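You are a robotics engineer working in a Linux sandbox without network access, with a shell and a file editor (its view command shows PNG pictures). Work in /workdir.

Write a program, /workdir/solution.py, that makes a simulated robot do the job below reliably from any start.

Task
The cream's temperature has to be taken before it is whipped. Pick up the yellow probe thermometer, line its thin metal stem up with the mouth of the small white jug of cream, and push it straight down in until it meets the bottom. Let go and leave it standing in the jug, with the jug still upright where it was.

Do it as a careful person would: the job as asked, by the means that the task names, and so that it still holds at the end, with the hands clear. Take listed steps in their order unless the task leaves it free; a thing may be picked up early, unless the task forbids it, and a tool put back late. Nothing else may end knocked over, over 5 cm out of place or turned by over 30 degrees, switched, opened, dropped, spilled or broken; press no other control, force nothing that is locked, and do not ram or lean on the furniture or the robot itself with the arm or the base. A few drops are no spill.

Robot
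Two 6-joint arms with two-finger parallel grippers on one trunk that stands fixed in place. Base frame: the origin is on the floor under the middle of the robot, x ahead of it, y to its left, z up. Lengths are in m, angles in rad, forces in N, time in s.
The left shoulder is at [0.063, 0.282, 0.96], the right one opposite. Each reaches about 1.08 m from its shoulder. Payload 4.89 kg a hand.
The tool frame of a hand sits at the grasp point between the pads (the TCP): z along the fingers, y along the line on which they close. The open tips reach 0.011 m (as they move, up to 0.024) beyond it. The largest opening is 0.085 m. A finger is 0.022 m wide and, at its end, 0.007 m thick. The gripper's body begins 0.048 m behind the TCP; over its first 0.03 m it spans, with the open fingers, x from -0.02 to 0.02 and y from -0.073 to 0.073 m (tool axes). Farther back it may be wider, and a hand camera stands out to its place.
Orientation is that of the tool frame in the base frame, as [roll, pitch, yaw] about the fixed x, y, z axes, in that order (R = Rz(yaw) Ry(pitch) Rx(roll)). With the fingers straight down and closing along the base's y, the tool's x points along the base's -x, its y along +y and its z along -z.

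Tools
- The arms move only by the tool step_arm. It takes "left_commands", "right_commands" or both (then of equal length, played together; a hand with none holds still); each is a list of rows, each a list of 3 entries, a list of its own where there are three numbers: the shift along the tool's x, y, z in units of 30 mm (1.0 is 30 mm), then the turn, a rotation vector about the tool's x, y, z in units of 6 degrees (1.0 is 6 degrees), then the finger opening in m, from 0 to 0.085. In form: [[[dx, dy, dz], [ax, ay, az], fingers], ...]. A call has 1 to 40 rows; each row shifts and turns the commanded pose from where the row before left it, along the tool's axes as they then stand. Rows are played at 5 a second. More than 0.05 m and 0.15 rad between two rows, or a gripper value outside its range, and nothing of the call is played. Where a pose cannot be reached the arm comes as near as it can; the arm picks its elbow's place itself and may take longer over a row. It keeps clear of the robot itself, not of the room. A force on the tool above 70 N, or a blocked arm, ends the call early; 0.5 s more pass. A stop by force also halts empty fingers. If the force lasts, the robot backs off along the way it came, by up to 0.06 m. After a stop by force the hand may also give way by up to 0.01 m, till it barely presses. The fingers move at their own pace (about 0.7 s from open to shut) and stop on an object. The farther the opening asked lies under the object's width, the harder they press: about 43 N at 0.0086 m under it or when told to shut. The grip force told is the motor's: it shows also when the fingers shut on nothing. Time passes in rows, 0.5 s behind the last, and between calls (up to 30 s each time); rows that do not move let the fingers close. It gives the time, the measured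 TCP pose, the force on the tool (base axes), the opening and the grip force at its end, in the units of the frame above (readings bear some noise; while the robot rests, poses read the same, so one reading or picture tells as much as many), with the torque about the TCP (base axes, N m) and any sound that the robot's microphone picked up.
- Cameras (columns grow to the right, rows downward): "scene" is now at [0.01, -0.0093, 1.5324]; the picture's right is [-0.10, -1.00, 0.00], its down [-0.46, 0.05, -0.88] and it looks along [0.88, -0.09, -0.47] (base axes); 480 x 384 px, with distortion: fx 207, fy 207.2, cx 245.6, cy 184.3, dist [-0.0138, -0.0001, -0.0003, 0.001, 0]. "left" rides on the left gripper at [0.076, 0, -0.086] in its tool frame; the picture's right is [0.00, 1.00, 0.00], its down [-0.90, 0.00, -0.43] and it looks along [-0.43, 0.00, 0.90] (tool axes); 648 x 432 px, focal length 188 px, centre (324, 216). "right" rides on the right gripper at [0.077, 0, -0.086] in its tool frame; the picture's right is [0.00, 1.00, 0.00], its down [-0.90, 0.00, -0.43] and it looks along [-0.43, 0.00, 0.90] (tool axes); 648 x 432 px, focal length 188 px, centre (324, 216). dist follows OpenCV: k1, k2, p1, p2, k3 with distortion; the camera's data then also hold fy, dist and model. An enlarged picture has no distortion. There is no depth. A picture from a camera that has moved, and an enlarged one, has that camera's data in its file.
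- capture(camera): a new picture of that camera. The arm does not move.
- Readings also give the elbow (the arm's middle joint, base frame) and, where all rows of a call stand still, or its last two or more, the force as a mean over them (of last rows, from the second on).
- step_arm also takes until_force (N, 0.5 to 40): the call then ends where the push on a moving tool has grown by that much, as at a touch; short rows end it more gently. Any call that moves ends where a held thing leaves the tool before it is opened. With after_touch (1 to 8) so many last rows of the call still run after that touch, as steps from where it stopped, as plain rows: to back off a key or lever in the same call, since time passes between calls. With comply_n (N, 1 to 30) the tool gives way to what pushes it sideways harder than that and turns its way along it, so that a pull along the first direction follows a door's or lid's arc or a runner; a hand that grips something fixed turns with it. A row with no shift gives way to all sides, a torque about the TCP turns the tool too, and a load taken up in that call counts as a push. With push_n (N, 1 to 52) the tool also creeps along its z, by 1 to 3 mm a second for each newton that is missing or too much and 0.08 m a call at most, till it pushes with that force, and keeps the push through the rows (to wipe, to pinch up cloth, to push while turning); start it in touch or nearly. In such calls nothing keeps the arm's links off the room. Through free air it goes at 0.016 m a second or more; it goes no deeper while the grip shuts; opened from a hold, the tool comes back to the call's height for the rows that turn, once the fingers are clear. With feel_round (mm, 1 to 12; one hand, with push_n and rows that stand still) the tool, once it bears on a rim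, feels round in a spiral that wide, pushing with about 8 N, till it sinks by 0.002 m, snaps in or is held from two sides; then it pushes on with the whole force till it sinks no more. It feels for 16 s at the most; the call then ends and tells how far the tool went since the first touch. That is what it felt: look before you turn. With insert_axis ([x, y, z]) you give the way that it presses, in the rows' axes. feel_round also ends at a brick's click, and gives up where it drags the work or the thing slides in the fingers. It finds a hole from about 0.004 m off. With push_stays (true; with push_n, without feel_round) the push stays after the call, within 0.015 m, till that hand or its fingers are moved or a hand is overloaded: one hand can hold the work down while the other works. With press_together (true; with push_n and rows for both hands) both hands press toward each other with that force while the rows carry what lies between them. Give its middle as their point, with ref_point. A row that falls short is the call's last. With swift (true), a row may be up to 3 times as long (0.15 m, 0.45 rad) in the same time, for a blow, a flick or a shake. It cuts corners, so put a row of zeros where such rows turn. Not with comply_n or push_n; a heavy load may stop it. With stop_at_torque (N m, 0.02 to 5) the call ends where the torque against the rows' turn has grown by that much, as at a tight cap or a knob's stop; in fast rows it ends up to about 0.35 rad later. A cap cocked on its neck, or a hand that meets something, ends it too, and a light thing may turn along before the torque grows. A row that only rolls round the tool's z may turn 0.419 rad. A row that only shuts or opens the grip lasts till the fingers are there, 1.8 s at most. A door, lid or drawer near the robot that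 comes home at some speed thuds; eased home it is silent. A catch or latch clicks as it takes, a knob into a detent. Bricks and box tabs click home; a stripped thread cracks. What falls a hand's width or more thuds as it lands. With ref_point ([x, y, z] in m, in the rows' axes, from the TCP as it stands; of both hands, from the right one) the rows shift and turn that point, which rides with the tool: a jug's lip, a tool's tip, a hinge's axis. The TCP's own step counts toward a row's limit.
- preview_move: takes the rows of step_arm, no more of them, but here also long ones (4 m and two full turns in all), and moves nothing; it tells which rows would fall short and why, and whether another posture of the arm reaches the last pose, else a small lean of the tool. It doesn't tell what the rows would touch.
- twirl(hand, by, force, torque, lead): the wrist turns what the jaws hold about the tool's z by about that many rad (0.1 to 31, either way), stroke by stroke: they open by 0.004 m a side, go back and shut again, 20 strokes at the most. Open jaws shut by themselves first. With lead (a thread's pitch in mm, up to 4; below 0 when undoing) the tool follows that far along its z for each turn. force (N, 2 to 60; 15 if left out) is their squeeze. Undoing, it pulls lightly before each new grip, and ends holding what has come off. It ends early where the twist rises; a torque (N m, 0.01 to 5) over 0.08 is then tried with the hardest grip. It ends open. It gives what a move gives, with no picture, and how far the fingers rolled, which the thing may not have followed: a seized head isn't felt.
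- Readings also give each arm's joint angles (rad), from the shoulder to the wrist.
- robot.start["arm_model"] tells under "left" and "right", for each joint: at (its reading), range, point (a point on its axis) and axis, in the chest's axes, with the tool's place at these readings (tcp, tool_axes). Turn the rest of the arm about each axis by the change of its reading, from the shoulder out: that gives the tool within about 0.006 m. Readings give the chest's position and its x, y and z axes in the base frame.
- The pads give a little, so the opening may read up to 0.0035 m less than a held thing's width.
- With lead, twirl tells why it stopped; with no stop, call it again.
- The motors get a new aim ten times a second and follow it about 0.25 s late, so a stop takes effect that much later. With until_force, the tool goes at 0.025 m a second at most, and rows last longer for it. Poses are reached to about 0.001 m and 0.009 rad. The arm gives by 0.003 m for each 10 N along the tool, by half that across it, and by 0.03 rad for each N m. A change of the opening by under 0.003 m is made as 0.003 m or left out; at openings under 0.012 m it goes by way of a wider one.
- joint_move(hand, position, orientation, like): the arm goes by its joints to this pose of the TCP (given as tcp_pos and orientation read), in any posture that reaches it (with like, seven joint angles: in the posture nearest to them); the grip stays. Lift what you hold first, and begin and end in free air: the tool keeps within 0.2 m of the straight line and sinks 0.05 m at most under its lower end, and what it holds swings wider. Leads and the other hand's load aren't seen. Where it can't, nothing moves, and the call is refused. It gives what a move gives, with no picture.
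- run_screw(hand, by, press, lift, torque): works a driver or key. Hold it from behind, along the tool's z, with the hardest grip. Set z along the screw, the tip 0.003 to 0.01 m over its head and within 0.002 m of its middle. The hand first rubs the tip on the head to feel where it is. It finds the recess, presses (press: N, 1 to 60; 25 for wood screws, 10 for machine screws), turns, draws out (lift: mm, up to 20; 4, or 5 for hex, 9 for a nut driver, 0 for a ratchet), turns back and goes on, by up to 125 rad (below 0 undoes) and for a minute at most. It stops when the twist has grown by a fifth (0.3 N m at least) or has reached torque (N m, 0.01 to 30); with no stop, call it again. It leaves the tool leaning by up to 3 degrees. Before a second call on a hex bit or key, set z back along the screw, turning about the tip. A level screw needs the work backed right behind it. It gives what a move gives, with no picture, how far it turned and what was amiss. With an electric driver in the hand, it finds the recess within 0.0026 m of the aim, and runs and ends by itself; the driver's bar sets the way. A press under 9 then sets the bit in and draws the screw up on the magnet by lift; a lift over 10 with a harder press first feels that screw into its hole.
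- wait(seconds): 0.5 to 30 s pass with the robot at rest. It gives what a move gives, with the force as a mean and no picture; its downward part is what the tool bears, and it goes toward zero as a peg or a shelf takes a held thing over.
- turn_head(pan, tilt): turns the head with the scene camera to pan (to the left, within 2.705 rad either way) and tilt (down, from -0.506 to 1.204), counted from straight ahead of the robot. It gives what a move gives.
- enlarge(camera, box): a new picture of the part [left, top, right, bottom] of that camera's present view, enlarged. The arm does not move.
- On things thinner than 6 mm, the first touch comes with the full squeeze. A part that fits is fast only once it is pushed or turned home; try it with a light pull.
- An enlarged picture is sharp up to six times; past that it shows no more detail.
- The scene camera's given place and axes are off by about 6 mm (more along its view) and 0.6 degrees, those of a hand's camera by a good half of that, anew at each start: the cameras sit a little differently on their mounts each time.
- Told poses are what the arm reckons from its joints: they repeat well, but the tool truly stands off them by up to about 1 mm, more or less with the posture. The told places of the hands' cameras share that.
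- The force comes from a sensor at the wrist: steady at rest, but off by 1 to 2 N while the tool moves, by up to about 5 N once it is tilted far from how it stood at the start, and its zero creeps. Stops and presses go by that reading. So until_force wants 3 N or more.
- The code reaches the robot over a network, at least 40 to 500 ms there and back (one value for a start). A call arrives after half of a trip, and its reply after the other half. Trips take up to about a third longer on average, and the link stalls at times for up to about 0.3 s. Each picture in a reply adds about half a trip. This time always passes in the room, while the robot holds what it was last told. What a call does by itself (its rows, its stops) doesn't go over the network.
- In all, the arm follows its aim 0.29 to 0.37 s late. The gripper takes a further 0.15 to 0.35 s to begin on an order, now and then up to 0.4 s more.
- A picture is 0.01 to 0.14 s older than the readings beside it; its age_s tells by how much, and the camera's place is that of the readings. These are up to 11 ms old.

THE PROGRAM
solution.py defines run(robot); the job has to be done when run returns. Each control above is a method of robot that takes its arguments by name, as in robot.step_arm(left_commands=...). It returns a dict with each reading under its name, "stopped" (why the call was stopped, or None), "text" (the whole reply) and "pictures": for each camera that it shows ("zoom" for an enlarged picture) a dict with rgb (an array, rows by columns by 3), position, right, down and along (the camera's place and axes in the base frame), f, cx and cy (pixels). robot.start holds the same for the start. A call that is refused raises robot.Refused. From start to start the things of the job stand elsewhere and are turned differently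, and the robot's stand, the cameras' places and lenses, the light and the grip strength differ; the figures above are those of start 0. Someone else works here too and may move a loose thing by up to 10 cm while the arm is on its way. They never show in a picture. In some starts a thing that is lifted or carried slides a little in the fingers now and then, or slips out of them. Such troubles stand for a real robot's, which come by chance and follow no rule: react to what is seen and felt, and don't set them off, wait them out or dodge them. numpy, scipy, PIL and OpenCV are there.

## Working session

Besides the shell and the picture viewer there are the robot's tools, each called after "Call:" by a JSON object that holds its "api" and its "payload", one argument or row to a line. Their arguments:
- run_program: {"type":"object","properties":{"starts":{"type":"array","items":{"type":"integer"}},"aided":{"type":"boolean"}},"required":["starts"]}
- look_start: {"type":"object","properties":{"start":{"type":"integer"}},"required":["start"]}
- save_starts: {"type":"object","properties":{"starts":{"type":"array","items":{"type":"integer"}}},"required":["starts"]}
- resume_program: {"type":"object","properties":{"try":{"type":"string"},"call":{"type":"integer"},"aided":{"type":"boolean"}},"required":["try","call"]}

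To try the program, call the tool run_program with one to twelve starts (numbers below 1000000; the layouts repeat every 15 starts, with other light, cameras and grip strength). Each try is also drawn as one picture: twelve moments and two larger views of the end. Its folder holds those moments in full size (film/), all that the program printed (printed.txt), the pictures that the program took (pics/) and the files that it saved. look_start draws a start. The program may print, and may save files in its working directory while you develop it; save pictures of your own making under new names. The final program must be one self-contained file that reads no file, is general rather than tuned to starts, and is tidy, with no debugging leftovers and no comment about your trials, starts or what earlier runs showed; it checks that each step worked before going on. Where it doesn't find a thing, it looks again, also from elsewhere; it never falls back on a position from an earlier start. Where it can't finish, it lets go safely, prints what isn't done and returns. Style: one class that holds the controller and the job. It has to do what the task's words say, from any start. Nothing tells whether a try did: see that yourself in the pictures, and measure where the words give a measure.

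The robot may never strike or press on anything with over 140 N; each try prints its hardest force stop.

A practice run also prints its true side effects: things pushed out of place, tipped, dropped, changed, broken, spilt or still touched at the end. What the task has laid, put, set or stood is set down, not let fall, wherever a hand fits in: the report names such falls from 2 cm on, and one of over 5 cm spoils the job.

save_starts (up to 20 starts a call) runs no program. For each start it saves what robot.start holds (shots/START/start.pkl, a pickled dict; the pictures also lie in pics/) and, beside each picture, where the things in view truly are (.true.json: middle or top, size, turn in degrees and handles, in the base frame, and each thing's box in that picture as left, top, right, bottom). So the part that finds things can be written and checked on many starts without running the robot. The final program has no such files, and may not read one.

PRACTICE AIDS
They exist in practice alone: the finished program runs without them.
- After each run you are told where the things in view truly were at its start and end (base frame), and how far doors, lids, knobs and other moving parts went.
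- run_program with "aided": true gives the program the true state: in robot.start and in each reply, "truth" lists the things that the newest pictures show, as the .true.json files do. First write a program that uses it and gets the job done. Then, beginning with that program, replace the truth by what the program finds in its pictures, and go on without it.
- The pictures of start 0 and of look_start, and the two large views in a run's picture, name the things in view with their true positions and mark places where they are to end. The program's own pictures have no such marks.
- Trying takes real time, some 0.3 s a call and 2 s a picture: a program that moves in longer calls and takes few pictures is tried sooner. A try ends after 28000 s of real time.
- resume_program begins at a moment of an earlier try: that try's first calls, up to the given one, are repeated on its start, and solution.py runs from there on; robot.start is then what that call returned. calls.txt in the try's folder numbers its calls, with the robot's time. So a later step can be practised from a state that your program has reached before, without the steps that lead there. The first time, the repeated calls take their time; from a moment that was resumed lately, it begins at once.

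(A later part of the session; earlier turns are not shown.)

```bash
cd /workdir && sed -n 400,800p main.py
```

```text
    # ------------------------------------------------------------------ finding round things

    def find_rim(self, picture, shape, middle, reach, walls=0.0, avoid=None):
        """The middle of a level rim within a box, and the share of its outline that shows as an edge.

        walls is the weight of the two upright edges under the rim.
        """
        radius, height = shape
        scale = picture["f"] / np.linalg.norm(middle - picture["eye"][:3, 3])  # pixels per metre
        grey = np.log(picture["rgb"].astype(np.float32).mean(2) + 20)
        blur = max(0.8, 0.0006 * scale)
        grey = cv2.GaussianBlur(grey, (0, 0), blur)
        slope = np.dstack([cv2.Sobel(grey, cv2.CV_32F, 1, 0), cv2.Sobel(grey, cv2.CV_32F, 0, 1)]) * blur / 8
        angles = np.linspace(0, 2 * np.pi, 48, endpoint=False)

        def edge_share(points, tangents):
            pixels = self.project(picture, points)
            along = unit(self.project(picture, points + 0.001 * tangents) - pixels)
            seen = cv2.remap(slope, pixels.astype(np.float32), None, cv2.INTER_LINEAR)
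            power = dot(seen, seen)
            square = 1 - dot(seen, along) ** 2 / (power + 1e-12)
            return (power / (power + 0.01 ** 2) * (square ** 6 - 0.2) / 0.8).mean(-1)

        def score(middles):
            value = edge_share(middles[:, None] + radius * level(angles), level(angles + np.pi / 2))
            if walls:
                aside = unit(np.cross(middles - picture["eye"][:3, 3], UP))[:, None]
                drops = np.linspace(0.15, 0.85, 8)[:, None] * height * UP
                points = np.concatenate([middles[:, None] + s * radius * aside - drops for s in (-1, 1)], 1)
                value = (1 - walls) * value + walls * edge_share(points, UP)
            if avoid is not None:
                value[np.linalg.norm((middles - avoid)[:, :2], axis=1) < JUG[0] + radius - 0.015] = -1
            return value

        for step in (0.003, 0.0007):
            spans = [np.arange(-(r // step), r // step + 1) * step for r in reach]
            middles = middle + np.stack(np.meshgrid(*spans), -1).reshape(-1, 3)
            values = np.concatenate([score(part) for part in np.array_split(middles, len(middles) // 5000 + 1)])
            middle, reach = middles[values.argmax()], np.minimum(reach, 0.004)
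        return middles[values > values.max() - 0.02].mean(0), values.max()

    def find_on_counter(self, picture, shape, x, y, reach, least, **options):
        middle = np.array([x, y, self.counter + shape[1]])
        middle, share = self.find_rim(picture, shape, middle, [*reach, 0.0], **options)
        return middle if share > least else None

    def find_jug(self, picture, x, y, reach):
        return self.find_on_counter(picture, JUG, x, y, reach, 0.42)

    def jug_from_head(self):
        """Where the head now sees the jug, near its last place; None if it doesn't."""
        picture = self.view("scene", corners(self.jug - 0.02 * UP, [0.16, 0.16, 0.03]))
        return self.find_jug(picture, *self.jug[:2], (0.13, 0.13))

    # ------------------------------------------------------------------ finding the thermometer

    @staticmethod
    def yellowness(picture):
        """How much yellow each pixel has, plain and as a share of its brightness, with the colour cast taken out."""
        rgb = cv2.GaussianBlur(picture["rgb"].astype(np.float32), (0, 0), 0.7)
        colours = rgb[::4, ::4].reshape(-1, 3) + 10
        rgb /= np.median(colours / colours.mean(1, keepdims=True), 0)
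        red, green, blue = np.moveaxis(rgb, -1, 0)
        amount = np.minimum(red, green) - blue
        return amount, amount / (rgb.max(2) + 12)

    def yellow_patches(self, picture):
        """Hulls that may be the handle: its display can split it, and shiny things nearby mirror it."""
        amount, purity = self.yellowness(picture)
        purity[int(picture["window"][:, 1].max()) + 1:] = 0
        for least in (0.35, 0.5):
            mask = cv2.morphologyEx((purity > least).astype(np.uint8), cv2.MORPH_OPEN, np.ones((3, 3), np.uint8))
            _, labels = cv2.connectedComponents(mask)
            weights = np.bincount(labels.ravel(), (mask * amount * purity).ravel())
            main, *others = [hull(np.argwhere(labels == k)[:, ::-1].astype(float)) for k in np.argsort(-weights)[:3]
                             if k and weights[k] > max(500, 0.04 * weights.max())] or [None]
            if main is None:
                return
            for count in range(len(others) + 1):
                for parts in itertools.combinations(others, count):
                    yield hull(np.vstack([main, *parts]))

    def silhouettes(self, picture, pose, mirrored):
        """Outlines of the handle at this pose: alone, and with the mirror image that it may have in the counter."""
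        halves = np.array([HANDLE_LENGTH, HANDLE_WIDTH, HANDLE_WIDTH]) / 2 - HANDLE_BEVEL * (1 - np.eye(3))
        points = carry(pose, np.concatenate([corners(0.0, half) for half in halves]))
        alone = hull(self.project(picture, points))
        if not mirrored:
            return alone, alone
        return alone, hull(np.vstack([alone, self.project(picture, points * [1, 1, -1] + 2 * self.counter * UP)]))

    def overlap(self, picture, patch, pose, mirrored=False):
        """How well the yellow patch and the handle's outline cover each other, from 0 to 1."""
        least, most = self.silhouettes(picture, pose, mirrored)
        in_view = max(common_area(least, picture["window"]), 0.3 * common_area(least), 1.0)
        return min(common_area(patch, least) / in_view, common_area(patch, most) / max(common_area(patch), 1.0))

    def patch_at(self, picture, pose, mirrored=False):
        """The yellow patch that agrees best with the handle at this pose, and its overlap."""
        return max(((patch, self.overlap(picture, patch, pose, mirrored)) for patch in self.yellow_patches(picture)),
                   key=lambda found: found[1], default=(None, 0.0))

    def fit_handle(self, outlines, pose_at, spread, mirrored=False, noise=2.0):
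        """The pose pose_at(v), for a v of about the given spread, that fits (picture, outline points) pairs."""
        outlines = [(picture, points[outside(picture["window"], points) < -3]) for picture, points in outlines]

        def misfit(v):
            pose, parts = pose_at(v * spread), [v]
            for picture, points in outlines:
                least, most = self.silhouettes(picture, pose, mirrored)
                parts.append((np.minimum(outside(least, points), 0) + np.maximum(outside(most, points), 0)) / noise)
            return np.concatenate(parts)

        v = np.zeros(len(spread))
        for loss in ("soft_l1", "cauchy"):
            v = least_squares(misfit, v, loss=loss, max_nfev=40).x
        return pose_at(v * spread)

    def edges(self, picture, patch, facing, spread):
        """Points of the patch's edge, finer than a pixel, where it faces a direction to within an angle."""
        points, normals = walk(patch, 400)
        steps = np.arange(-3.5, 3.1, 0.5)
        amount = sample(self.yellowness(picture)[0], points[:, None] + steps[:, None] * normals[:, None])
        fall = np.maximum(-np.diff(amount), 0)
        found = points + normals * (fall ** 2 @ (steps[1:] - 0.25) / (dot(fall, fall) + 1e-9))[:, None]
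        return found[(fall.sum(1) > 15) & (normals @ unit(facing) > np.cos(np.radians(spread)))]

    def lying(self, x, y, heading):
        x, y, heading = np.broadcast_arrays(x, y, heading)
        return frame(level(heading), UP, np.stack([x, y, np.full(x.shape, self.counter + HANDLE_WIDTH / 2)], -1))

    def upright(self, tip, heading):
        """The thermometer standing on its tip, with its frame's z turned toward a heading."""
        return frame(-UP, level(heading), tip + TIP_AT * UP)

    def leaning(self, heading, toward, share=1.0, first_tip=None):
        """The thermometer in the jug, this share of the way from upright to resting on the rim."""
        floor = self.jug + (JUG_FLOOR - JUG[1]) * UP
        first_tip = floor if first_tip is None else first_tip
        lean, way = REST_LEAN * share, level(toward)
        tip = first_tip + min(1.0, 1.2 * share) * (floor - REST_FOOT * way - first_tip) * [1, 1, 0]
        axis = np.cos(lean) * UP + np.sin(lean) * way
        face = level(heading)
        face = face + dot(face, way)[..., None] * ((np.cos(lean) - 1) * way - np.sin(lean) * UP)
        return frame(-axis, face, tip + 0.002 * np.sin(lean) * UP + TIP_AT * axis)

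    def find_lying(self, picture, patch):
        """The thermometer flat on the counter, either way round, and how well that fits."""
        points = self.onto_level(picture, patch, self.counter + HANDLE_WIDTH / 2)[:, :2]
        middle, (length, width), angle = cv2.minAreaRect(points.astype(np.float32) * 1000)
        guess = np.array([middle[0] / 1000, middle[1] / 1000, np.radians(angle + (90 if width > length else 0))])
        pose = self.fit_handle([(picture, walk(patch)[0])], lambda v: self.lying(*guess + v), [0.02, 0.02, 0.3], True)
        return pose, self.overlap(picture, patch, pose, mirrored=True)

    def find_leaning(self, picture, patch):
        """The thermometer resting in the jug, and how well that fits."""
        ways = np.radians(np.arange(0, 360, 4.0))
        fits = [self.overlap(picture, patch, pose) for pose in self.leaning(ways, ways)]
        if max(fits) < 0.3:
            return None, 0.0
        toward = ways[np.argmax(fits)]

        def pose_at(v):
            return shifted(self.leaning(toward + v[3], toward + v[0]), [v[1], v[2], 0])

        pose = self.fit_handle([(picture, walk(patch)[0])], pose_at, [0.1, 0.001, 0.001, 0.5])
        return pose, self.overlap(picture, patch, pose)

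    def stem_sign(self, picture, pose):
        """Evidence that the stem leaves the handle at its +x end: a thin line there, and the groove near it."""
        grey = np.log(cv2.GaussianBlur(picture["rgb"].astype(np.float32), (0, 0), 0.7) + 20)

        def shades(along, aside, above):
            points = np.stack(np.broadcast_arrays(along[:, None], aside, above), -1)
            return sample(grey, self.project(picture, carry(pose, points))).mean(-1)

        evidence = []
        for end in (1, -1):
            along, aside = np.linspace(0.075, 0.15, 40), np.arange(-0.012, 0.0121, 0.0005)
            line = 0.0
            for slant in np.linspace(-0.06, 0.06, 9):
                strip = shades(end * along, aside + slant * (along[:, None] - 0.065), 0.0)
                ridge = np.abs(strip[:, 7:-7] - (strip[:, :-14] + strip[:, 14:]) / 2)
                ridge -= np.abs(strip[:, :-14] - strip[:, 14:]) / 2
                line = max(line, np.percentile(ridge, 35, axis=0).max())
            top = shades(end * np.arange(0.012, 0.048, 0.0005), np.linspace(-0.005, 0.005, 7), HANDLE_WIDTH / 2).mean(1)
            groove = ((top[:-20] + top[20:]) / 2 - top[10:-10]).max()
            evidence.append(np.sqrt(line) + np.sqrt(max(groove, 0.0)))
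        return evidence[0] - evidence[1]

    def find_probe(self, picture, close=True):
        """The pose of the thermometer on the counter or in the jug; None if it isn't seen well enough."""
        patches = list(self.yellow_patches(picture))
        if not patches:
            return None
        pose, fit = max((self.find_lying(picture, patch) for patch in patches), key=lambda found: found[1])
        if self.jug is not None:
            in_jug, jug_fit = max((self.find_leaning(picture, patch) for patch in patches), key=lambda found: found[1])
            if jug_fit > max(0.7, fit if self.left_standing is None else fit - 0.2):
                return in_jug
        if close and fit < 0.75:
            return None
        return pose if self.stem_sign(picture, pose) > 0 else pose @ np.diag([-1.0, -1.0, 1.0, 1.0])

    @staticmethod
    def is_in_jug(pose):
        return pose[2, 0] < -0.5

    def holding(self):
        return -0.004 < self.now[self.holder + "_opening"] - HANDLE_WIDTH < 0.007

    def shows_butt(self, hand, grip):
        """Whether the hand's camera sees the handle's rear end, without which the stem's direction is unsure."""
        butt = np.array([[HANDLE_BEVEL - HANDLE_LENGTH / 2, 0.0, HANDLE_WIDTH / 2]])
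        _, down, along = carry(np.linalg.inv(self.mount[hand]) @ grip, butt)[0]
        return down < (BODY_SLOPE - 0.02) * along

    def seen_grip(self):
        """The thermometer's pose in the tool frame as the holding hand's camera shows it, or None.

        Between the fingers the handle is in deep shade, so the fine measure rests on its two ends.
        """
        hand, tool = self.holder, self.tool(self.holder)
        pose, spread = tool @ self.grip, [0.02, 0.003, 0.01, 0.2]

        def pose_at(v):
            axes = Rotation.from_rotvec([0, v[3], 0]).as_matrix()
            return pose @ frame(axes[:, 0], axes[:, 2], v[:3])

        whole = self.view(hand, carry(pose, corners(0.0, [0.09, 0.02, 0.015])))
        patch, _ = self.patch_at(whole, pose)
        if patch is None:
            return None
        pose = self.fit_handle([(whole, walk(patch)[0])], pose_at, spread)
        near_end = np.array([0.052 * np.sign(self.grip[0, 0]), 0.0, 0.008])
        close = self.view(hand, carry(pose, corners(near_end, [0.022, 0.02, 0.004])))
        end_patch, _ = self.patch_at(close, pose)
        if end_patch is None:
            return None
        outlines = [(whole, self.edges(whole, patch, np.array([0.0, 1.0]), 15)),
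                    (close, self.edges(close, end_patch, np.array([0.0, -1.0]), 110))]
        pose = self.fit_handle(outlines, pose_at, spread, noise=0.5)
        return np.linalg.inv(tool) @ pose if self.overlap(whole, patch, pose) > 0.7 else None

    def check_grip(self):
        """Follow a slide of the thermometer in the fingers.  False if it is no longer held."""
        if not self.holding():
            hand, self.holder, self.grip = self.holder, None, None
            self.set_fingers(hand, AJAR)
            if self.work_ease(hand, backed(self.tool(hand), STAND_OFF)) > USABLE:
                self.straight(hand, backed(self.tool(hand), STAND_OFF), 0.01)
            return False
        seen = self.seen_grip()
        if seen is not None and not near(self.grip, seen, 0.0015, 1.0):
            self.grip = seen
        return True

    # ------------------------------------------------------------------ looking round

    def front(self):
        """An x that is surely over the counter: as near as anything was seen standing on it."""
        feet = [thing[0] - shape[0] for thing, shape in ((self.jug, JUG), (self.dredger, DREDGER), (self.bowl, BOWL))
                if thing is not None]
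        return min(feet, default=0.8) + 0.02

    def look_at(self, target, reach, hands=HANDS, tried=0):
        """Bring a hand's camera over a point, as steeply as it reaches, and take a picture."""
        pitch, swing, away = (v.reshape(-1, 1) for v in np.meshgrid(
            np.radians([0, 15, 30, 45, 60]), np.radians([-45, -20, 0, 20, 45]), [0.14, 0.18, 0.24]))
        options = []
        for hand in hands:
            out = target - SHOULDER[hand]
            ahead = level(np.arctan2(out[1], out[0]) + swing[:, 0])
            z, x = np.sin(pitch) * ahead - np.cos(pitch) * UP, -np.cos(pitch) * ahead - np.sin(pitch) * UP
            poses = frame(x, z, target - (away + 0.05 * tried) * z - (0.04 - 0.05 * tried) * x)
            ease = self.ease(hand, self.joints_for(hand, poses))
            merit = (np.minimum(ease, 0.9) - (0.4 * pitch + 0.1 * np.abs(swing) + away)[:, 0]
                     - 0.1 * np.linalg.norm(target - self.tool(hand)[:3, 3]))
            options += [(m, hand, pose) for m, e, pose in zip(merit, ease, poses) if e > 0.4]
        for _, hand, pose in sorted(options, key=lambda option: -option[0])[:4]:
            self.park(HANDS[hand == "left"])
            self.fingers[hand] = WIDE
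            if self.travel(hand, pose):
                return self.view(hand, corners(target, [reach, reach, 0.0]))
        return None

    def looks(self, guess, height, reach):
        """Pictures, each with the point it is aimed at: twice at a guessed place, then along the counter."""
        places = [] if guess is None else [(guess, 0), (guess, 1)]
        places += [(np.array([x, y, height]), 1) for x, y in ((0.85, 0.3), (0.85, 0.0), (0.85, -0.22), (1.05, 0.15))]
        for target, tried in places:
            picture = self.look_at(target, reach + 0.08 * tried, tried=tried)
            if picture is not None:
                yield target, picture

    def survey(self):
        """Find the things from the head, with both arms out of the way."""
        for hand in HANDS:
            self.park(hand)
        self.lens["scene"] = self.robot.capture(camera="scene")["pictures"]["scene"]
        picture = self.panorama()
        self.jug = self.find_jug(picture, 0.93, 0.1, (0.3, 0.45))
        self.find_obstacles(picture)
        self.probe = self.find_probe(picture, close=False)
        return picture

    def find_obstacles(self, picture):
        self.dredger = self.find_on_counter(picture, DREDGER, 0.95, 0.05, (0.3, 0.45), 0.42, walls=0.4, avoid=self.jug)
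        bowl = self.find_on_counter(picture, BOWL, 0.9, -0.45, (0.2, 0.18), 0.25)
        self.bowl = self.bowl if bowl is None else bowl

    def measure_jug(self, picture):
        """Measure the jug from a hand, and turn the head camera's axes so that it agrees."""
        from_head = self.jug
        for target, close in self.looks(from_head, self.counter + JUG[1], 0.17):
            self.jug = self.find_jug(close, *target[:2], (0.2, 0.2))
            if self.jug is not None:
                break
            self.jug = from_head
        else:
            raise RuntimeError("the jug was not found standing upright")
        if from_head is not None and np.linalg.norm(self.jug - from_head) < 0.05:
            eye = self.eye("scene")[:3, 3]
            turn = Rotation.from_rotvec(np.cross(unit(from_head - eye), unit(self.jug - eye)))
            self.head_fix = turn.as_matrix() @ self.head_fix
        self.find_obstacles(dict(picture, eye=self.eye("scene")))

    def measure_probe(self):
        guess = None if self.probe is None else self.probe[:3, 3]
        for _, picture in self.looks(guess, self.counter, 0.2):
            pose = self.find_probe(picture)
            if pose is not None:
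                self.probe, self.probe_seen = pose, True
                if self.dredger is not None:
                    dredger = self.find_on_counter(picture, DREDGER, *self.dredger[:2], (0.03, 0.03), 0.5, walls=0.4)
                    self.dredger = self.dredger if dredger is None else dredger
                return
        raise RuntimeError("the thermometer was not found")

    # ------------------------------------------------------------------ planning

    @staticmethod
    def grip_for(tilt, along, roll=0.0):
        """Fingers tilted toward the tip and rolled to a side, camera on the tip's side, ends just off the counter."""
        x, y, z = Rotation.from_euler("YX", [-tilt, np.pi + roll]).as_matrix().T
        height = (-FINGER_TIP * z[2] + FINGER_HALF_WIDTH * abs(x[2]) + 0.023 * abs(y[2])
                  + 0.002 - HANDLE_WIDTH / 2)
        return np.linalg.inv(frame(x, z, np.array([along, 0.0, 0.0]) + height / z[2] * z))

    def grasp_ease(self, hand, probe, grip):
        pose = probe @ np.linalg.inv(grip)
        return self.work_ease(hand, backed(pose, STAND_OFF), pose, shifted(pose, STAND_OFF * UP))

    def plan_push(self, hand, grip, headings=None):
        """The best way to put the thermometer in the jug: (merit, its heading, the way that it will lean)."""
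        headings = np.radians(np.arange(90, 271, 7.5)) if headings is None else headings
        heading, toward = np.meshgrid(headings, np.radians(np.arange(0, 360, 15.0)), indexing="ij")
        toward = toward + heading
        to_tool = np.linalg.inv(grip)
        above = self.upright(self.jug + HOVER * UP, heading[:, :1]) @ to_tool
        way = [self.leaning(heading, toward, share) @ to_tool for share in (0.0, 0.5, 1.0)]
        ease = self.work_ease(hand, above, *way, backed(way[-1], STAND_OFF))

        _, middles, radii = self.posture(hand, self.joints_for(hand, above))
        sight = unit(self.eye("scene")[:3, 3] - self.jug)
        off_sight = (np.linalg.norm(np.cross(middles - self.jug, sight), axis=-1) - radii).min(-1)
        hidden = np.clip(1 - np.nan_to_num(off_sight) / 0.04, 0, 1.5)
        merit = np.where(ease > USABLE, ease - 0.25 * hidden + 0.05 * np.cos(4 * (toward - heading)), -9.0)
        best = np.unravel_index(merit.argmax(), merit.shape)
        return merit[best], heading[best], toward[best]

    def final_grips(self):
        """(merit, hand, grip) of the grips with which the thermometer can be pushed into the jug."""
        found = []
        for hand, tilt, along in itertools.product(HANDS, (5, 12, 20, 30, 40), (-0.02, -0.007)):
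            grip = self.grip_for(np.radians(tilt), along)
            merit = self.plan_push(hand, grip)[0]
            if merit > -9 and self.shows_butt(hand, grip):
                found.append((merit - 0.003 * abs(tilt - 22) - 6 * (along + 0.02), hand, grip))
        return found

    def grips(self, alongs, rolls, ways=(1, -1), tilts=range(-55, 56, 5)):
        """All grips of these kinds, and how awkward each is.  Way -1 has the camera on the side of the handle."""
        kinds = [kind for kind in itertools.product(tilts, alongs, rolls, ways) if kind[0] * kind[3] > -35]
        grips = [np.diag([way, way, 1.0, 1.0]) @ self.grip_for(np.radians(tilt), along, np.radians(roll))
                 for tilt, along, roll, way in kinds]
        return np.array(grips), np.abs(kinds) @ [0.006, 2.0, 0.01, 0.0]

    def usable_grasps(self, grips, awkward):
        """(hand, grip) for those of the grips that can take the thermometer where it lies, the best first."""
        options = []
        for hand in HANDS:
            ease = self.grasp_ease(hand, self.probe, grips)
            merit = np.minimum(ease, 0.8) - awkward + self.whim(len(grips))
            options += [(m, hand, grip) for m, e, grip in zip(merit, ease, grips) if e > USABLE]
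        return [option[1:] for option in sorted(options, key=lambda option: -option[0])]

    def whim(self, count=None):
        """Chance added to merits after missed grasps, so that the same miss isn't made again and again."""
        return self.random.normal(0, 0.1 * self.misses, count)
```

```bash
cd /workdir && sed -n 800,1200p main.py; cat dbg.py; cat ed.py; cat lg.sh seq.sh
```

```text
        return self.random.normal(0, 0.1 * self.misses, count)

    def plan_lay_down(self, hand, grip, finals):
        """A free place on the counter where this grip can lay the thermometer and a final one can take it."""
        x, y, heading = np.meshgrid(self.front() + np.arange(0.02, 0.2, 0.04), np.arange(-0.2, 0.31, 0.05),
                                    np.radians(np.arange(0, 360, 15.0)))
        places = self.lying(x.ravel(), y.ravel(), heading.ravel())
        spine = carry(places, self.spine())
        room = self.clearance(spine, 0.015, self.columns()).min(-1)
        places = places[(room > 0.04) & (spine[..., 0].min(-1) > self.front() - 0.02)]
        merit = self.grasp_ease(hand, places, grip)
        places, merit = places[merit > USABLE], merit[merit > USABLE]
        if not len(places):
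            return -9.0, None
        if finals:
            onward = [(self.grasp_ease(taker, places, final), worth) for worth, taker, final in finals]
            merit = np.minimum(merit, np.max([np.where(e > USABLE, np.minimum(e, w), -9.0) for e, w in onward], 0))
        held = self.probe if self.holder is None else self.tool(hand) @ grip
        merit = (merit - 0.3 * np.linalg.norm(places[:, :3, 3] - held[:3, 3], axis=1)
                 + 0.05 * places[:, :3, 0] @ held[:3, 0])
        return merit.max(), places[merit.argmax()]

    def plan_grasp(self):
        """(hand, grip, to_jug) for a grasp of the handle, or None.

        A grasp that doesn't lead to the jug serves to lay the thermometer at a handier place.
        """
        finals = self.final_grips()
        if not finals:
            raise RuntimeError("no hand reaches the jug")
        if self.is_in_jug(self.probe):
            return self.plan_grasp_in_jug(finals)
        direct = [(min(ease, worth) + self.whim(), hand, grip) for worth, hand, grip in finals
                  for ease in [self.grasp_ease(hand, self.probe, grip)] if ease > USABLE]
        if direct:
            return max(direct, key=lambda option: option[0])[1:] + (True,)
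        for rolls in ((0,), (-20, -10, 10, 20)):
            for hand, grip in self.usable_grasps(*self.grips((-0.035, -0.012, 0.012, 0.035), rolls))[:8]:
                if self.plan_lay_down(hand, grip, finals)[0] > -5:
                    return hand, grip, False
        return None

    def plan_drag(self):
        """(hand, grip, shift) to draw the thermometer by its stem to where its handle is easier to take."""
        shifts = (level(np.radians(np.arange(0, 360, 15.0))) * np.array([0.05, 0.1, 0.15, 0.2])[:, None, None])
        shifts = shifts.reshape(-1, 3)
        ways = shifted(self.probe, np.linspace(0, 1, 7)[:, None, None] * shifts)
        room = self.clearance(carry(ways, self.spine()), 0.012, self.columns())
        free = ((room > np.minimum(room[0] - 0.001, 0.015)).all((0, 2))
                & (ways[-1, :, 0, 3] > min(self.front(), self.probe[0, 3])))
        shifts, ways = shifts[free], ways[:, free]
        onward, _ = self.grips((-0.012, 0.012), (0,), tilts=range(-40, 41, 20))
        gain = np.max([self.grasp_ease(hand, ways[-1][:, None], onward).max(-1) for hand in HANDS], 0)
        gain = np.minimum(gain, 0.8) - np.linalg.norm(shifts, axis=1)
        options = []
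        for hand, grip in self.usable_grasps(*self.grips((0.09, 0.13, 0.175), (-20, -10, 0, 10, 20), (-1,)))[:10]:
            usable = self.grasp_ease(hand, ways[::2], grip).min(0) > USABLE
            options += [(g - 0.02 * len(options) ** 0.5, hand, grip, by) for g, by in zip(gain[usable], shifts[usable])]
        if not options:
            raise RuntimeError("no hand reaches the thermometer")
        return max(options, key=lambda option: option[0])[1:]

    def plan_grasp_in_jug(self, finals):
        """Take the resting thermometer by whichever faces suit: it turns freely on its tip."""
        toward = np.arctan2(-self.probe[1, 0], -self.probe[0, 0])
        headings = np.radians(np.arange(90, 271, 7.5))
        options = []
        for worth, hand, grip in finals:
            grip = shifted(grip, [0.0, 0.0, -0.007])
            way = [self.leaning(headings, toward, share) @ np.linalg.inv(grip) for share in (1.0, 0.5, 0.0)]
            ease = self.work_ease(hand, backed(way[0], STAND_OFF), *way, shifted(way[-1], (JUG[1] + HOVER) * UP))
            options += [(min(e, worth) + self.whim(), hand, grip, h) for e, h in zip(ease, headings) if e > USABLE]
        if not options:
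            raise RuntimeError("the thermometer stands in the jug unpressed, and no hand reaches it")
        _, hand, grip, heading = max(options, key=lambda option: option[0])
        self.probe = self.leaning(heading, toward)
        return hand, grip, True

    # ------------------------------------------------------------------ the steps of the job

    def probe_view(self, hand):
        return self.view(hand, carry(self.probe, corners([0.02, 0.0, 0.0], [0.15, 0.12, 0.0])))

    def close_on(self, hand, grip):
        """Shut the fingers on the thermometer.  False, with the hand drawn back, if it isn't where it was thought."""
        in_jug, self.probe_seen = self.is_in_jug(self.probe), False
        self.park(HANDS[hand == "left"])
        self.fingers[hand] = AJAR
        arrived = self.travel(hand, backed(self.probe @ np.linalg.inv(grip), STAND_OFF))
        seen = self.find_probe(self.probe_view(hand)) if arrived else None
        if seen is None:
            return False
        axis, face = seen[:3, 0], self.probe[:3, 2]
        thought, self.probe = self.probe, frame(axis, unit(face - (face @ axis) * axis + 1e-9), seen[:3, 3])
        if not near(thought, self.probe, 0.025, 12) or self.grasp_ease(hand, self.probe, grip) < USABLE / 2:
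            self.probe, self.probe_seen = seen, True
            return False
        goal = self.probe @ np.linalg.inv(grip)
        self.straight(hand, backed(goal, STAND_OFF - 0.01))
        if (self.straight(hand, backed(goal, 0.0 if in_jug else 0.005), 0.006, until_force=TOUCH)
                and (in_jug or self.feel_counter(hand, goal))
                and self.patch_at(self.probe_view(hand), self.probe, mirrored=not in_jug)[1] > 0.6):
            self.set_fingers(hand, SHUT)
            return True
        self.straight(hand, backed(self.tool(hand), STAND_OFF))
        return False

    def pick_up(self, hand, grip):
        """Grasp the handle and lift the thermometer.  False if it isn't held in the end."""
        if self.close_on(hand, grip):
            in_jug = self.is_in_jug(self.probe)
            if self.learn_grip(hand, in_jug):
                self.probe = None
                return self.lift_out() if in_jug else self.lift()
            self.let_go(hand, self.probe)
        self.misses += not self.probe_seen
        return False

    def drag_clear(self):
        hand, grip, by = self.plan_drag()
        if self.close_on(hand, grip):
            self.straight(hand, shifted(self.tool(hand), by + 0.001 * UP), 0.005, until_force=2 * TOUCH)
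            self.let_go(hand, self.tool(hand) @ grip)
        else:
            self.misses += not self.probe_seen

    def feel_counter(self, hand, goal):
        """Touch the counter with the open fingers and rise by what they will reach down in shutting."""
        if self.straight(hand, shifted(goal, -0.016 * UP), 0.002, until_force=TOUCH):
            return False
        height = self.tool(hand)[2, 3] - goal[2, 3] + 0.0055 - 0.0115 * abs(goal[2, 1])
        return abs(height) < 0.008 and self.straight(hand, shifted(goal, height * UP), 0.004)

    def learn_grip(self, hand, in_jug):
        """Note how the handle sits between the shut pads.  False if it isn't there, or is held by its edges.

        On the counter its pose is known better than the camera can tell, so the camera is set by it.
        """
        grip = np.linalg.inv(self.tool(hand)) @ self.probe
        axis = unit(grip[:3, 0] * [1, 0, 1])
        self.holder, self.grip = hand, frame(axis, unit(np.cross(axis, grip[:3, 1])), grip[:3, 3] * [1, 0, 1])
        if not self.holding() or in_jug and self.now[hand + "_opening"] > HANDLE_WIDTH + 0.0012:
            return False
        if not in_jug:
            self.hand_fix[hand] = np.eye(4)
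        seen = self.seen_grip()
        if seen is None or not near(self.grip, seen, 0.025, 12):
            return False
        if in_jug:
            self.grip = seen
        else:
            self.hand_fix[hand] = self.grip @ np.linalg.inv(seen)
        return True

    def lift(self):
        self.straight(self.holder, shifted(self.tool(self.holder), STAND_OFF * UP), 0.012)
        return self.check_grip()

    def lift_out(self):
        """Turn the thermometer upright on its tip and draw it out of the jug."""
        hand, held = self.holder, self.tool(self.holder) @ self.grip
        toward, lean = np.arctan2(-held[1, 0], -held[0, 0]), np.arccos(min(-held[2, 0], 1.0))
        face = Rotation.from_rotvec(-lean * level(toward + np.pi / 2)).apply(held[:3, 2])
        shares = np.linspace(0.95 * min(lean / REST_LEAN, 1.0), 0, 16)
        way = [shifted(self.leaning(np.arctan2(face[1], face[0]), toward, share), 0.004 * UP) for share in shares]
        if self.straight(hand, way[0] @ np.linalg.inv(self.grip), 0.005):
            self.play(hand, way[1:] @ np.linalg.inv(self.grip))
        if self.check_grip():
            self.straight(hand, shifted(self.tool(hand), (JUG[1] + HOVER - 0.01) * UP), 0.012)
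        return self.holder is not None and self.check_grip()

    def lay_down(self, finals):
        """Lay the held thermometer on the counter, where one of the final grips can take it."""
        hand = self.holder
        for _ in range(3):
            merit, place = self.plan_lay_down(hand, self.grip, finals)
            if merit < -5:
                merit, place = self.plan_lay_down(hand, self.grip, None)
            if place is None:
                return
            arrived = self.travel(hand, shifted(place @ np.linalg.inv(self.grip), STAND_OFF * UP))
            if not self.check_grip():
                return
            if arrived:
                break
        else:
            return
        self.straight(hand, shifted(place @ np.linalg.inv(self.grip), 0.025 * UP), 0.012)
        if self.check_grip():
            self.straight(hand, shifted(place @ np.linalg.inv(self.grip), 0.015 * UP), 0.005)
            self.set_down()

    def set_down(self):
        """Lower the held thermometer till it touches, and let go."""
        hand, tool = self.holder, self.tool(self.holder)
        self.straight(hand, shifted(tool, (self.counter - tool[2, 3]) * UP), 0.002, until_force=TOUCH)
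        self.let_go(hand, self.tool(hand) @ self.grip)

    def let_go(self, hand, place):
        self.holder, self.grip, self.probe = None, None, place
        for opening in (HANDLE_WIDTH + 0.004, HANDLE_WIDTH + 0.01, AJAR):
            self.set_fingers(hand, opening)
        self.straight(hand, backed(self.tool(hand), STAND_OFF), 0.01)

    def line_up(self):
        """Hold the stem upright over the mouth of the jug, as the head sees it now.  Gives the heading."""
        hand, heading = self.holder, None
        for _ in range(8):
            seen = self.jug_from_head()
            if seen is not None and np.linalg.norm(seen - self.jug) > 0.006:
                self.jug, heading = seen, None
            if heading is not None:
                goal = self.upright(self.jug + HOVER * UP, heading)
                off = carry(self.tool(hand) @ self.grip, self.spine()) - carry(goal, self.spine())
                if np.linalg.norm(off, axis=1).max() < 0.004:
                    return heading
            merit, heading, _ = self.plan_push(hand, self.grip)
            if merit < -5 or not self.shows_butt(hand, self.grip):
                return None
            self.travel(hand, self.upright(self.jug + HOVER * UP, heading) @ np.linalg.inv(self.grip))
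            if not self.check_grip():
                return None
        return None

    def tip(self):
        return carry(self.tool(self.holder) @ self.grip, self.spine())[-1]

    def push_in(self):
        """Push the upright thermometer straight down till it meets something.  True if that is the jug's bottom."""
        hand, top = self.holder, self.tool(self.holder)
        depth = HOVER + JUG[1] - JUG_FLOOR
        if self.straight(hand, shifted(top, (0.015 - depth) * UP), 0.008, until_force=TOUCH):
            touched = not self.straight(hand, shifted(top, (-0.012 - depth) * UP), 0.002, until_force=TOUCH)
        else:
            touched = True
        if not self.check_grip():
            return False
        sunk = self.counter + JUG_FLOOR - self.tip()[2]
        if touched and abs(sunk) < 0.012:
            self.hand_fix[hand] = shifted(self.hand_fix[hand], -sunk * self.grip[:3, 0])
            self.grip = shifted(self.grip, -sunk * self.grip[:3, 0])
            mouth = np.array([*self.tip()[:2], self.jug[2]])
            picture = self.view(hand, corners(mouth, [0.06, 0.06, 0.0]))
            rim, share = self.find_rim(picture, JUG, mouth, [0.027, 0.027, 0.0])
            if share > 0.3:
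                if np.linalg.norm(rim - self.jug) > 0.012:
                    self.jug = rim
                seat = self.tool(hand)
                return self.play(hand, [shifted(seat, -by * UP) for by in (0.001, 0.002, 0.003, 0.003, 0.0015, 0.0)])
        self.straight(hand, top, 0.012)
        self.check_grip()
        return False

    def rest_on_rim(self, heading):
        """With the tip on the bottom, ease the stem against the rim and let go."""
        hand = self.holder
        merit, _, toward = self.plan_push(hand, self.grip, np.array([heading]))
        if merit < -5:
            self.lift_out()
            return
        tip = self.tip() - 0.0005 * UP
        way = np.array([self.leaning(heading, toward, share, tip) for share in np.linspace(0, 1, 25)[1:]])
        poses = way @ np.linalg.inv(self.grip)
        if self.straight(hand, poses[0], 0.005) and self.play(hand, poses[1:]):
            self.let_go(hand, way[-1])
        elif self.check_grip():
            self.lift_out()
            return
        self.left_standing = way[-1]

    def put_in_jug(self):
        for _ in range(3):
            heading = self.line_up()
            if heading is not None and self.push_in():
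                self.rest_on_rim(heading)
            if heading is None or self.holder is None:
                return

    def take_stock(self):
        """Find the jug and the thermometer anew.  True if the job is seen to be done."""
        left_at = self.jug
        picture = self.survey()
        if left_at is None or self.jug is None or np.linalg.norm(self.jug - left_at) > 0.015:
            self.measure_jug(picture)
        else:
            self.jug = left_at
        if self.left_standing is None or self.probe is None or not self.is_in_jug(self.probe):
            self.measure_probe()
        if self.left_standing is None or not self.is_in_jug(self.probe):
            self.left_standing = None
            return False
        if np.linalg.norm(self.jug - left_at) > 0.03:
            raise RuntimeError("the thermometer stands in the jug, but the jug has moved")
        return True

    def work(self):
        self.now = self.robot.turn_head(pan=0.0, tilt=0.58)
        for hand in HANDS:
            self.straight(hand, self.rest_pose(hand), 0.03)
        for _ in range(16):
            if not self.probe_seen and self.take_stock():
                return
            plan = self.plan_grasp()
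            if plan is None:
                self.drag_clear()
            elif self.pick_up(*plan[:2]) and plan[2]:
                self.put_in_jug()
            if self.holder is not None:
                self.lay_down(self.final_grips())
            if self.holder is not None:
                raise RuntimeError("no free place was found to lay the thermometer down")
        raise RuntimeError("too many attempts failed")

    def run(self):
        try:
            self.work()
            trouble = None
        except (RuntimeError, self.robot.Refused) as error:
            trouble = error
        try:
            if self.holder is not None:
                self.lay_down(None)
            if self.holder is not None:
                self.set_down()
            for hand in HANDS:
                self.park(hand)
        except (RuntimeError, self.robot.Refused) as error:
            trouble = trouble or error
        if trouble is None:
            print("Done: the thermometer stands on the bottom of the jug, resting against its rim.")
        else:
            print(f"Not done: the thermometer was not left standing in the jug as asked ({trouble}).")


def run(robot):
    Job(robot).run()


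# ======== DEBUG (development only)
import functools, time as _time
np.set_printoptions(precision=4, suppress=True, linewidth=200)
_depth=[0]
_LOG=[]
_print=print
def _dprint(*a): _LOG.append(' '.join(str(x) for x in a))
def _fmt(v):
    if isinstance(v,np.ndarray):
        if v.shape==(4,4):
            return 'P[%.4f %.4f %.4f|x %.3f %.3f %.3f|z %.2f %.2f %.2f]'%(*v[:3,3],*v[:3,0],*v[:3,2])
        if v.size<8: return str(v)
        return 'arr%s'%(v.shape,)
    if isinstance(v,dict): return 'pic'
    if isinstance(v,(tuple,list)): return '('+', '.join(_fmt(x) for x in v[:6])+')'
    if isinstance(v,(float,np.floating)): return '%.4f'%v
    if callable(v): return 'fn'
    return str(v)
def _truth(rep):
    t=rep.get('truth') if isinstance(rep,dict) else None
    if not t: return ''
    t=t['things'] if isinstance(t,dict) else t
    out=[]
    for th in t:
        if th['name']=='probe thermometer':
            out.append('TH %s yaw %s tilt %s ft %s'%(th['centre'],th.get('yaw'),th.get('tilt'),th.get('foot_top_z')))
        if th['name']=='cream jug':
            out.append('JUG %s'%(th['top'],))
    return ' ; '.join(out)
class _Robot:
    def __init__(s,r): s._r=r; s.n=0; s.start=r.start; s.Refused=r.Refused
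    def __getattr__(s,name):
        f=getattr(s._r,name)
        def g(**k):
            s.n+=1
            rep=f(**k); s.last=rep
            pad='  '*_depth[0]
            if name=='step_arm':
                h='left' if 'left_commands' in k else 'right'
                _dprint(pad+'#%d t=%.1f %s %d rows -> %s F%s op %.4f %s'%(s.n,rep['time'],h,len(k[h+'_commands']),np.array(rep[h+'_tcp_pos']),np.round(rep[h+'_contact_force'],1),rep[h+'_opening'],('STOP '+str(rep['stopped'])[:90]) if rep['stopped'] else ''), *[l[:120] for l in rep['text'].split('\n') if 'sound' in l.lower() or 'short' in l.lower()])
            else:
                _dprint(pad+'#%d %s %s %s'%(s.n,name,k,_truth(rep)))
            return rep
        return g
def _wrap(name):
    f=getattr(Job,name)
    @functools.wraps(f)
    def g(self,*a,**k):
        big=name in _BIG
        if big: _dprint('  '*_depth[0]+'> '+name,_fmt(a)); _depth[0]+=1
        t=_time.process_time()
        try: r=f(self,*a,**k)
        finally:
            if big: _depth[0]-=1
        dt=_time.process_time()-t
        _dprint('  '*_depth[0]+'< '+name,'' if big else _fmt([x for x in a if not isinstance(x,dict)][:2]) if name in _ARGS else '','=',_fmt(r),('(%.1fs)'%dt if dt>0.7 else ''),('grip '+_fmt(self.grip)) if name in('check_grip','learn_grip') else '')
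        return r
    setattr(Job,name,g)
_BIG=[n for n in 'take_stock measure_jug measure_probe pick_up drag_clear lay_down line_up push_in rest_on_rim lift_out set_down'.split() if hasattr(Job,n)]
_ARGS=['find_rim','travel']
for _n in _BIG+[n for n in 'find_rim find_lying find_leaning stem_sign seen_grip check_grip learn_grip feel_counter plan_grasp travel plan_lean'.split() if hasattr(Job,n)]: _wrap(_n)
_DUMPS=[]
_fr=Job.find_rim
def _find_rim(self,picture,shape,middle,reach,**k):
    if self.holder and picture['eye'][0,3]>0.3:
        rep=self.robot.last
        _DUMPS.append((picture,self.tool(self.holder)@self.grip,self.jug.copy(),rep.get('truth')))
    return _fr(self,picture,shape,middle,reach,**k)
Job.find_rim=_find_rim
def run(robot):
    r=_Robot(robot)
    try:
        Job(r).run()
    finally:
        import pickle; pickle.dump(_DUMPS,open('dumps.pkl','wb'))
        open('log.txt','w').write('\n'.join(_LOG)+'\n')
        print('calls',r.n,'picks',sum('> pick_up' in l for l in _LOG),'drags',sum('> drag_clear' in l for l in _LOG),'lays',sum('> lay_down' in l for l in _LOG),'pushes',sum('> push_in' in l for l in _LOG))
class Ed:
    def __init__(s,f='main.py'): s.f=f;s.s=open(f).read()
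    def between(s,a,b,new):
        assert s.s.count(a)==1,(s.s.count(a),a)
        i=s.s.index(a);j=s.s.index(b,i);s.s=s.s[:i]+new+s.s[j:]
    def rep(s,a,b):
        assert s.s.count(a)==1,(s.s.count(a),a)
        s.s=s.s.replace(a,b)
    def save(s): open(s.f,'w').write(s.s)
grep -v "enlarge {'camera': 'scene'\|find_leaning\|< travel.*True" $(find $1 -name log.txt) | sed -E "s/'box': \[[^]]*\]//; s/STOP stopped in row ([0-9]+) \((left|right) hand\): the force on the tool changed.*/TOUCH\1/; s/\{'camera': '(left|right)', \}/\1/" | cut -c1-${2:-190}
for d in "$@"; do echo "== $d"; sh lg.sh $d 250 | grep "STOP\|< pick_up\|< push_in\|< line_up\|< rest_on\|< take_stock\|seen_grip  = None\|feel_counter  = False\|learn_grip  = False\|< lift_out\|< drag\|< lay" | sed 's/^ *//; s/ *([0-9.]*s) *//; s/  = /=/; s/< //; s/#.*STOP.*left the tool.*/SLIP/; s/ *$//' | cut -c1-50 | tr '\n' '|' ; echo; done
```

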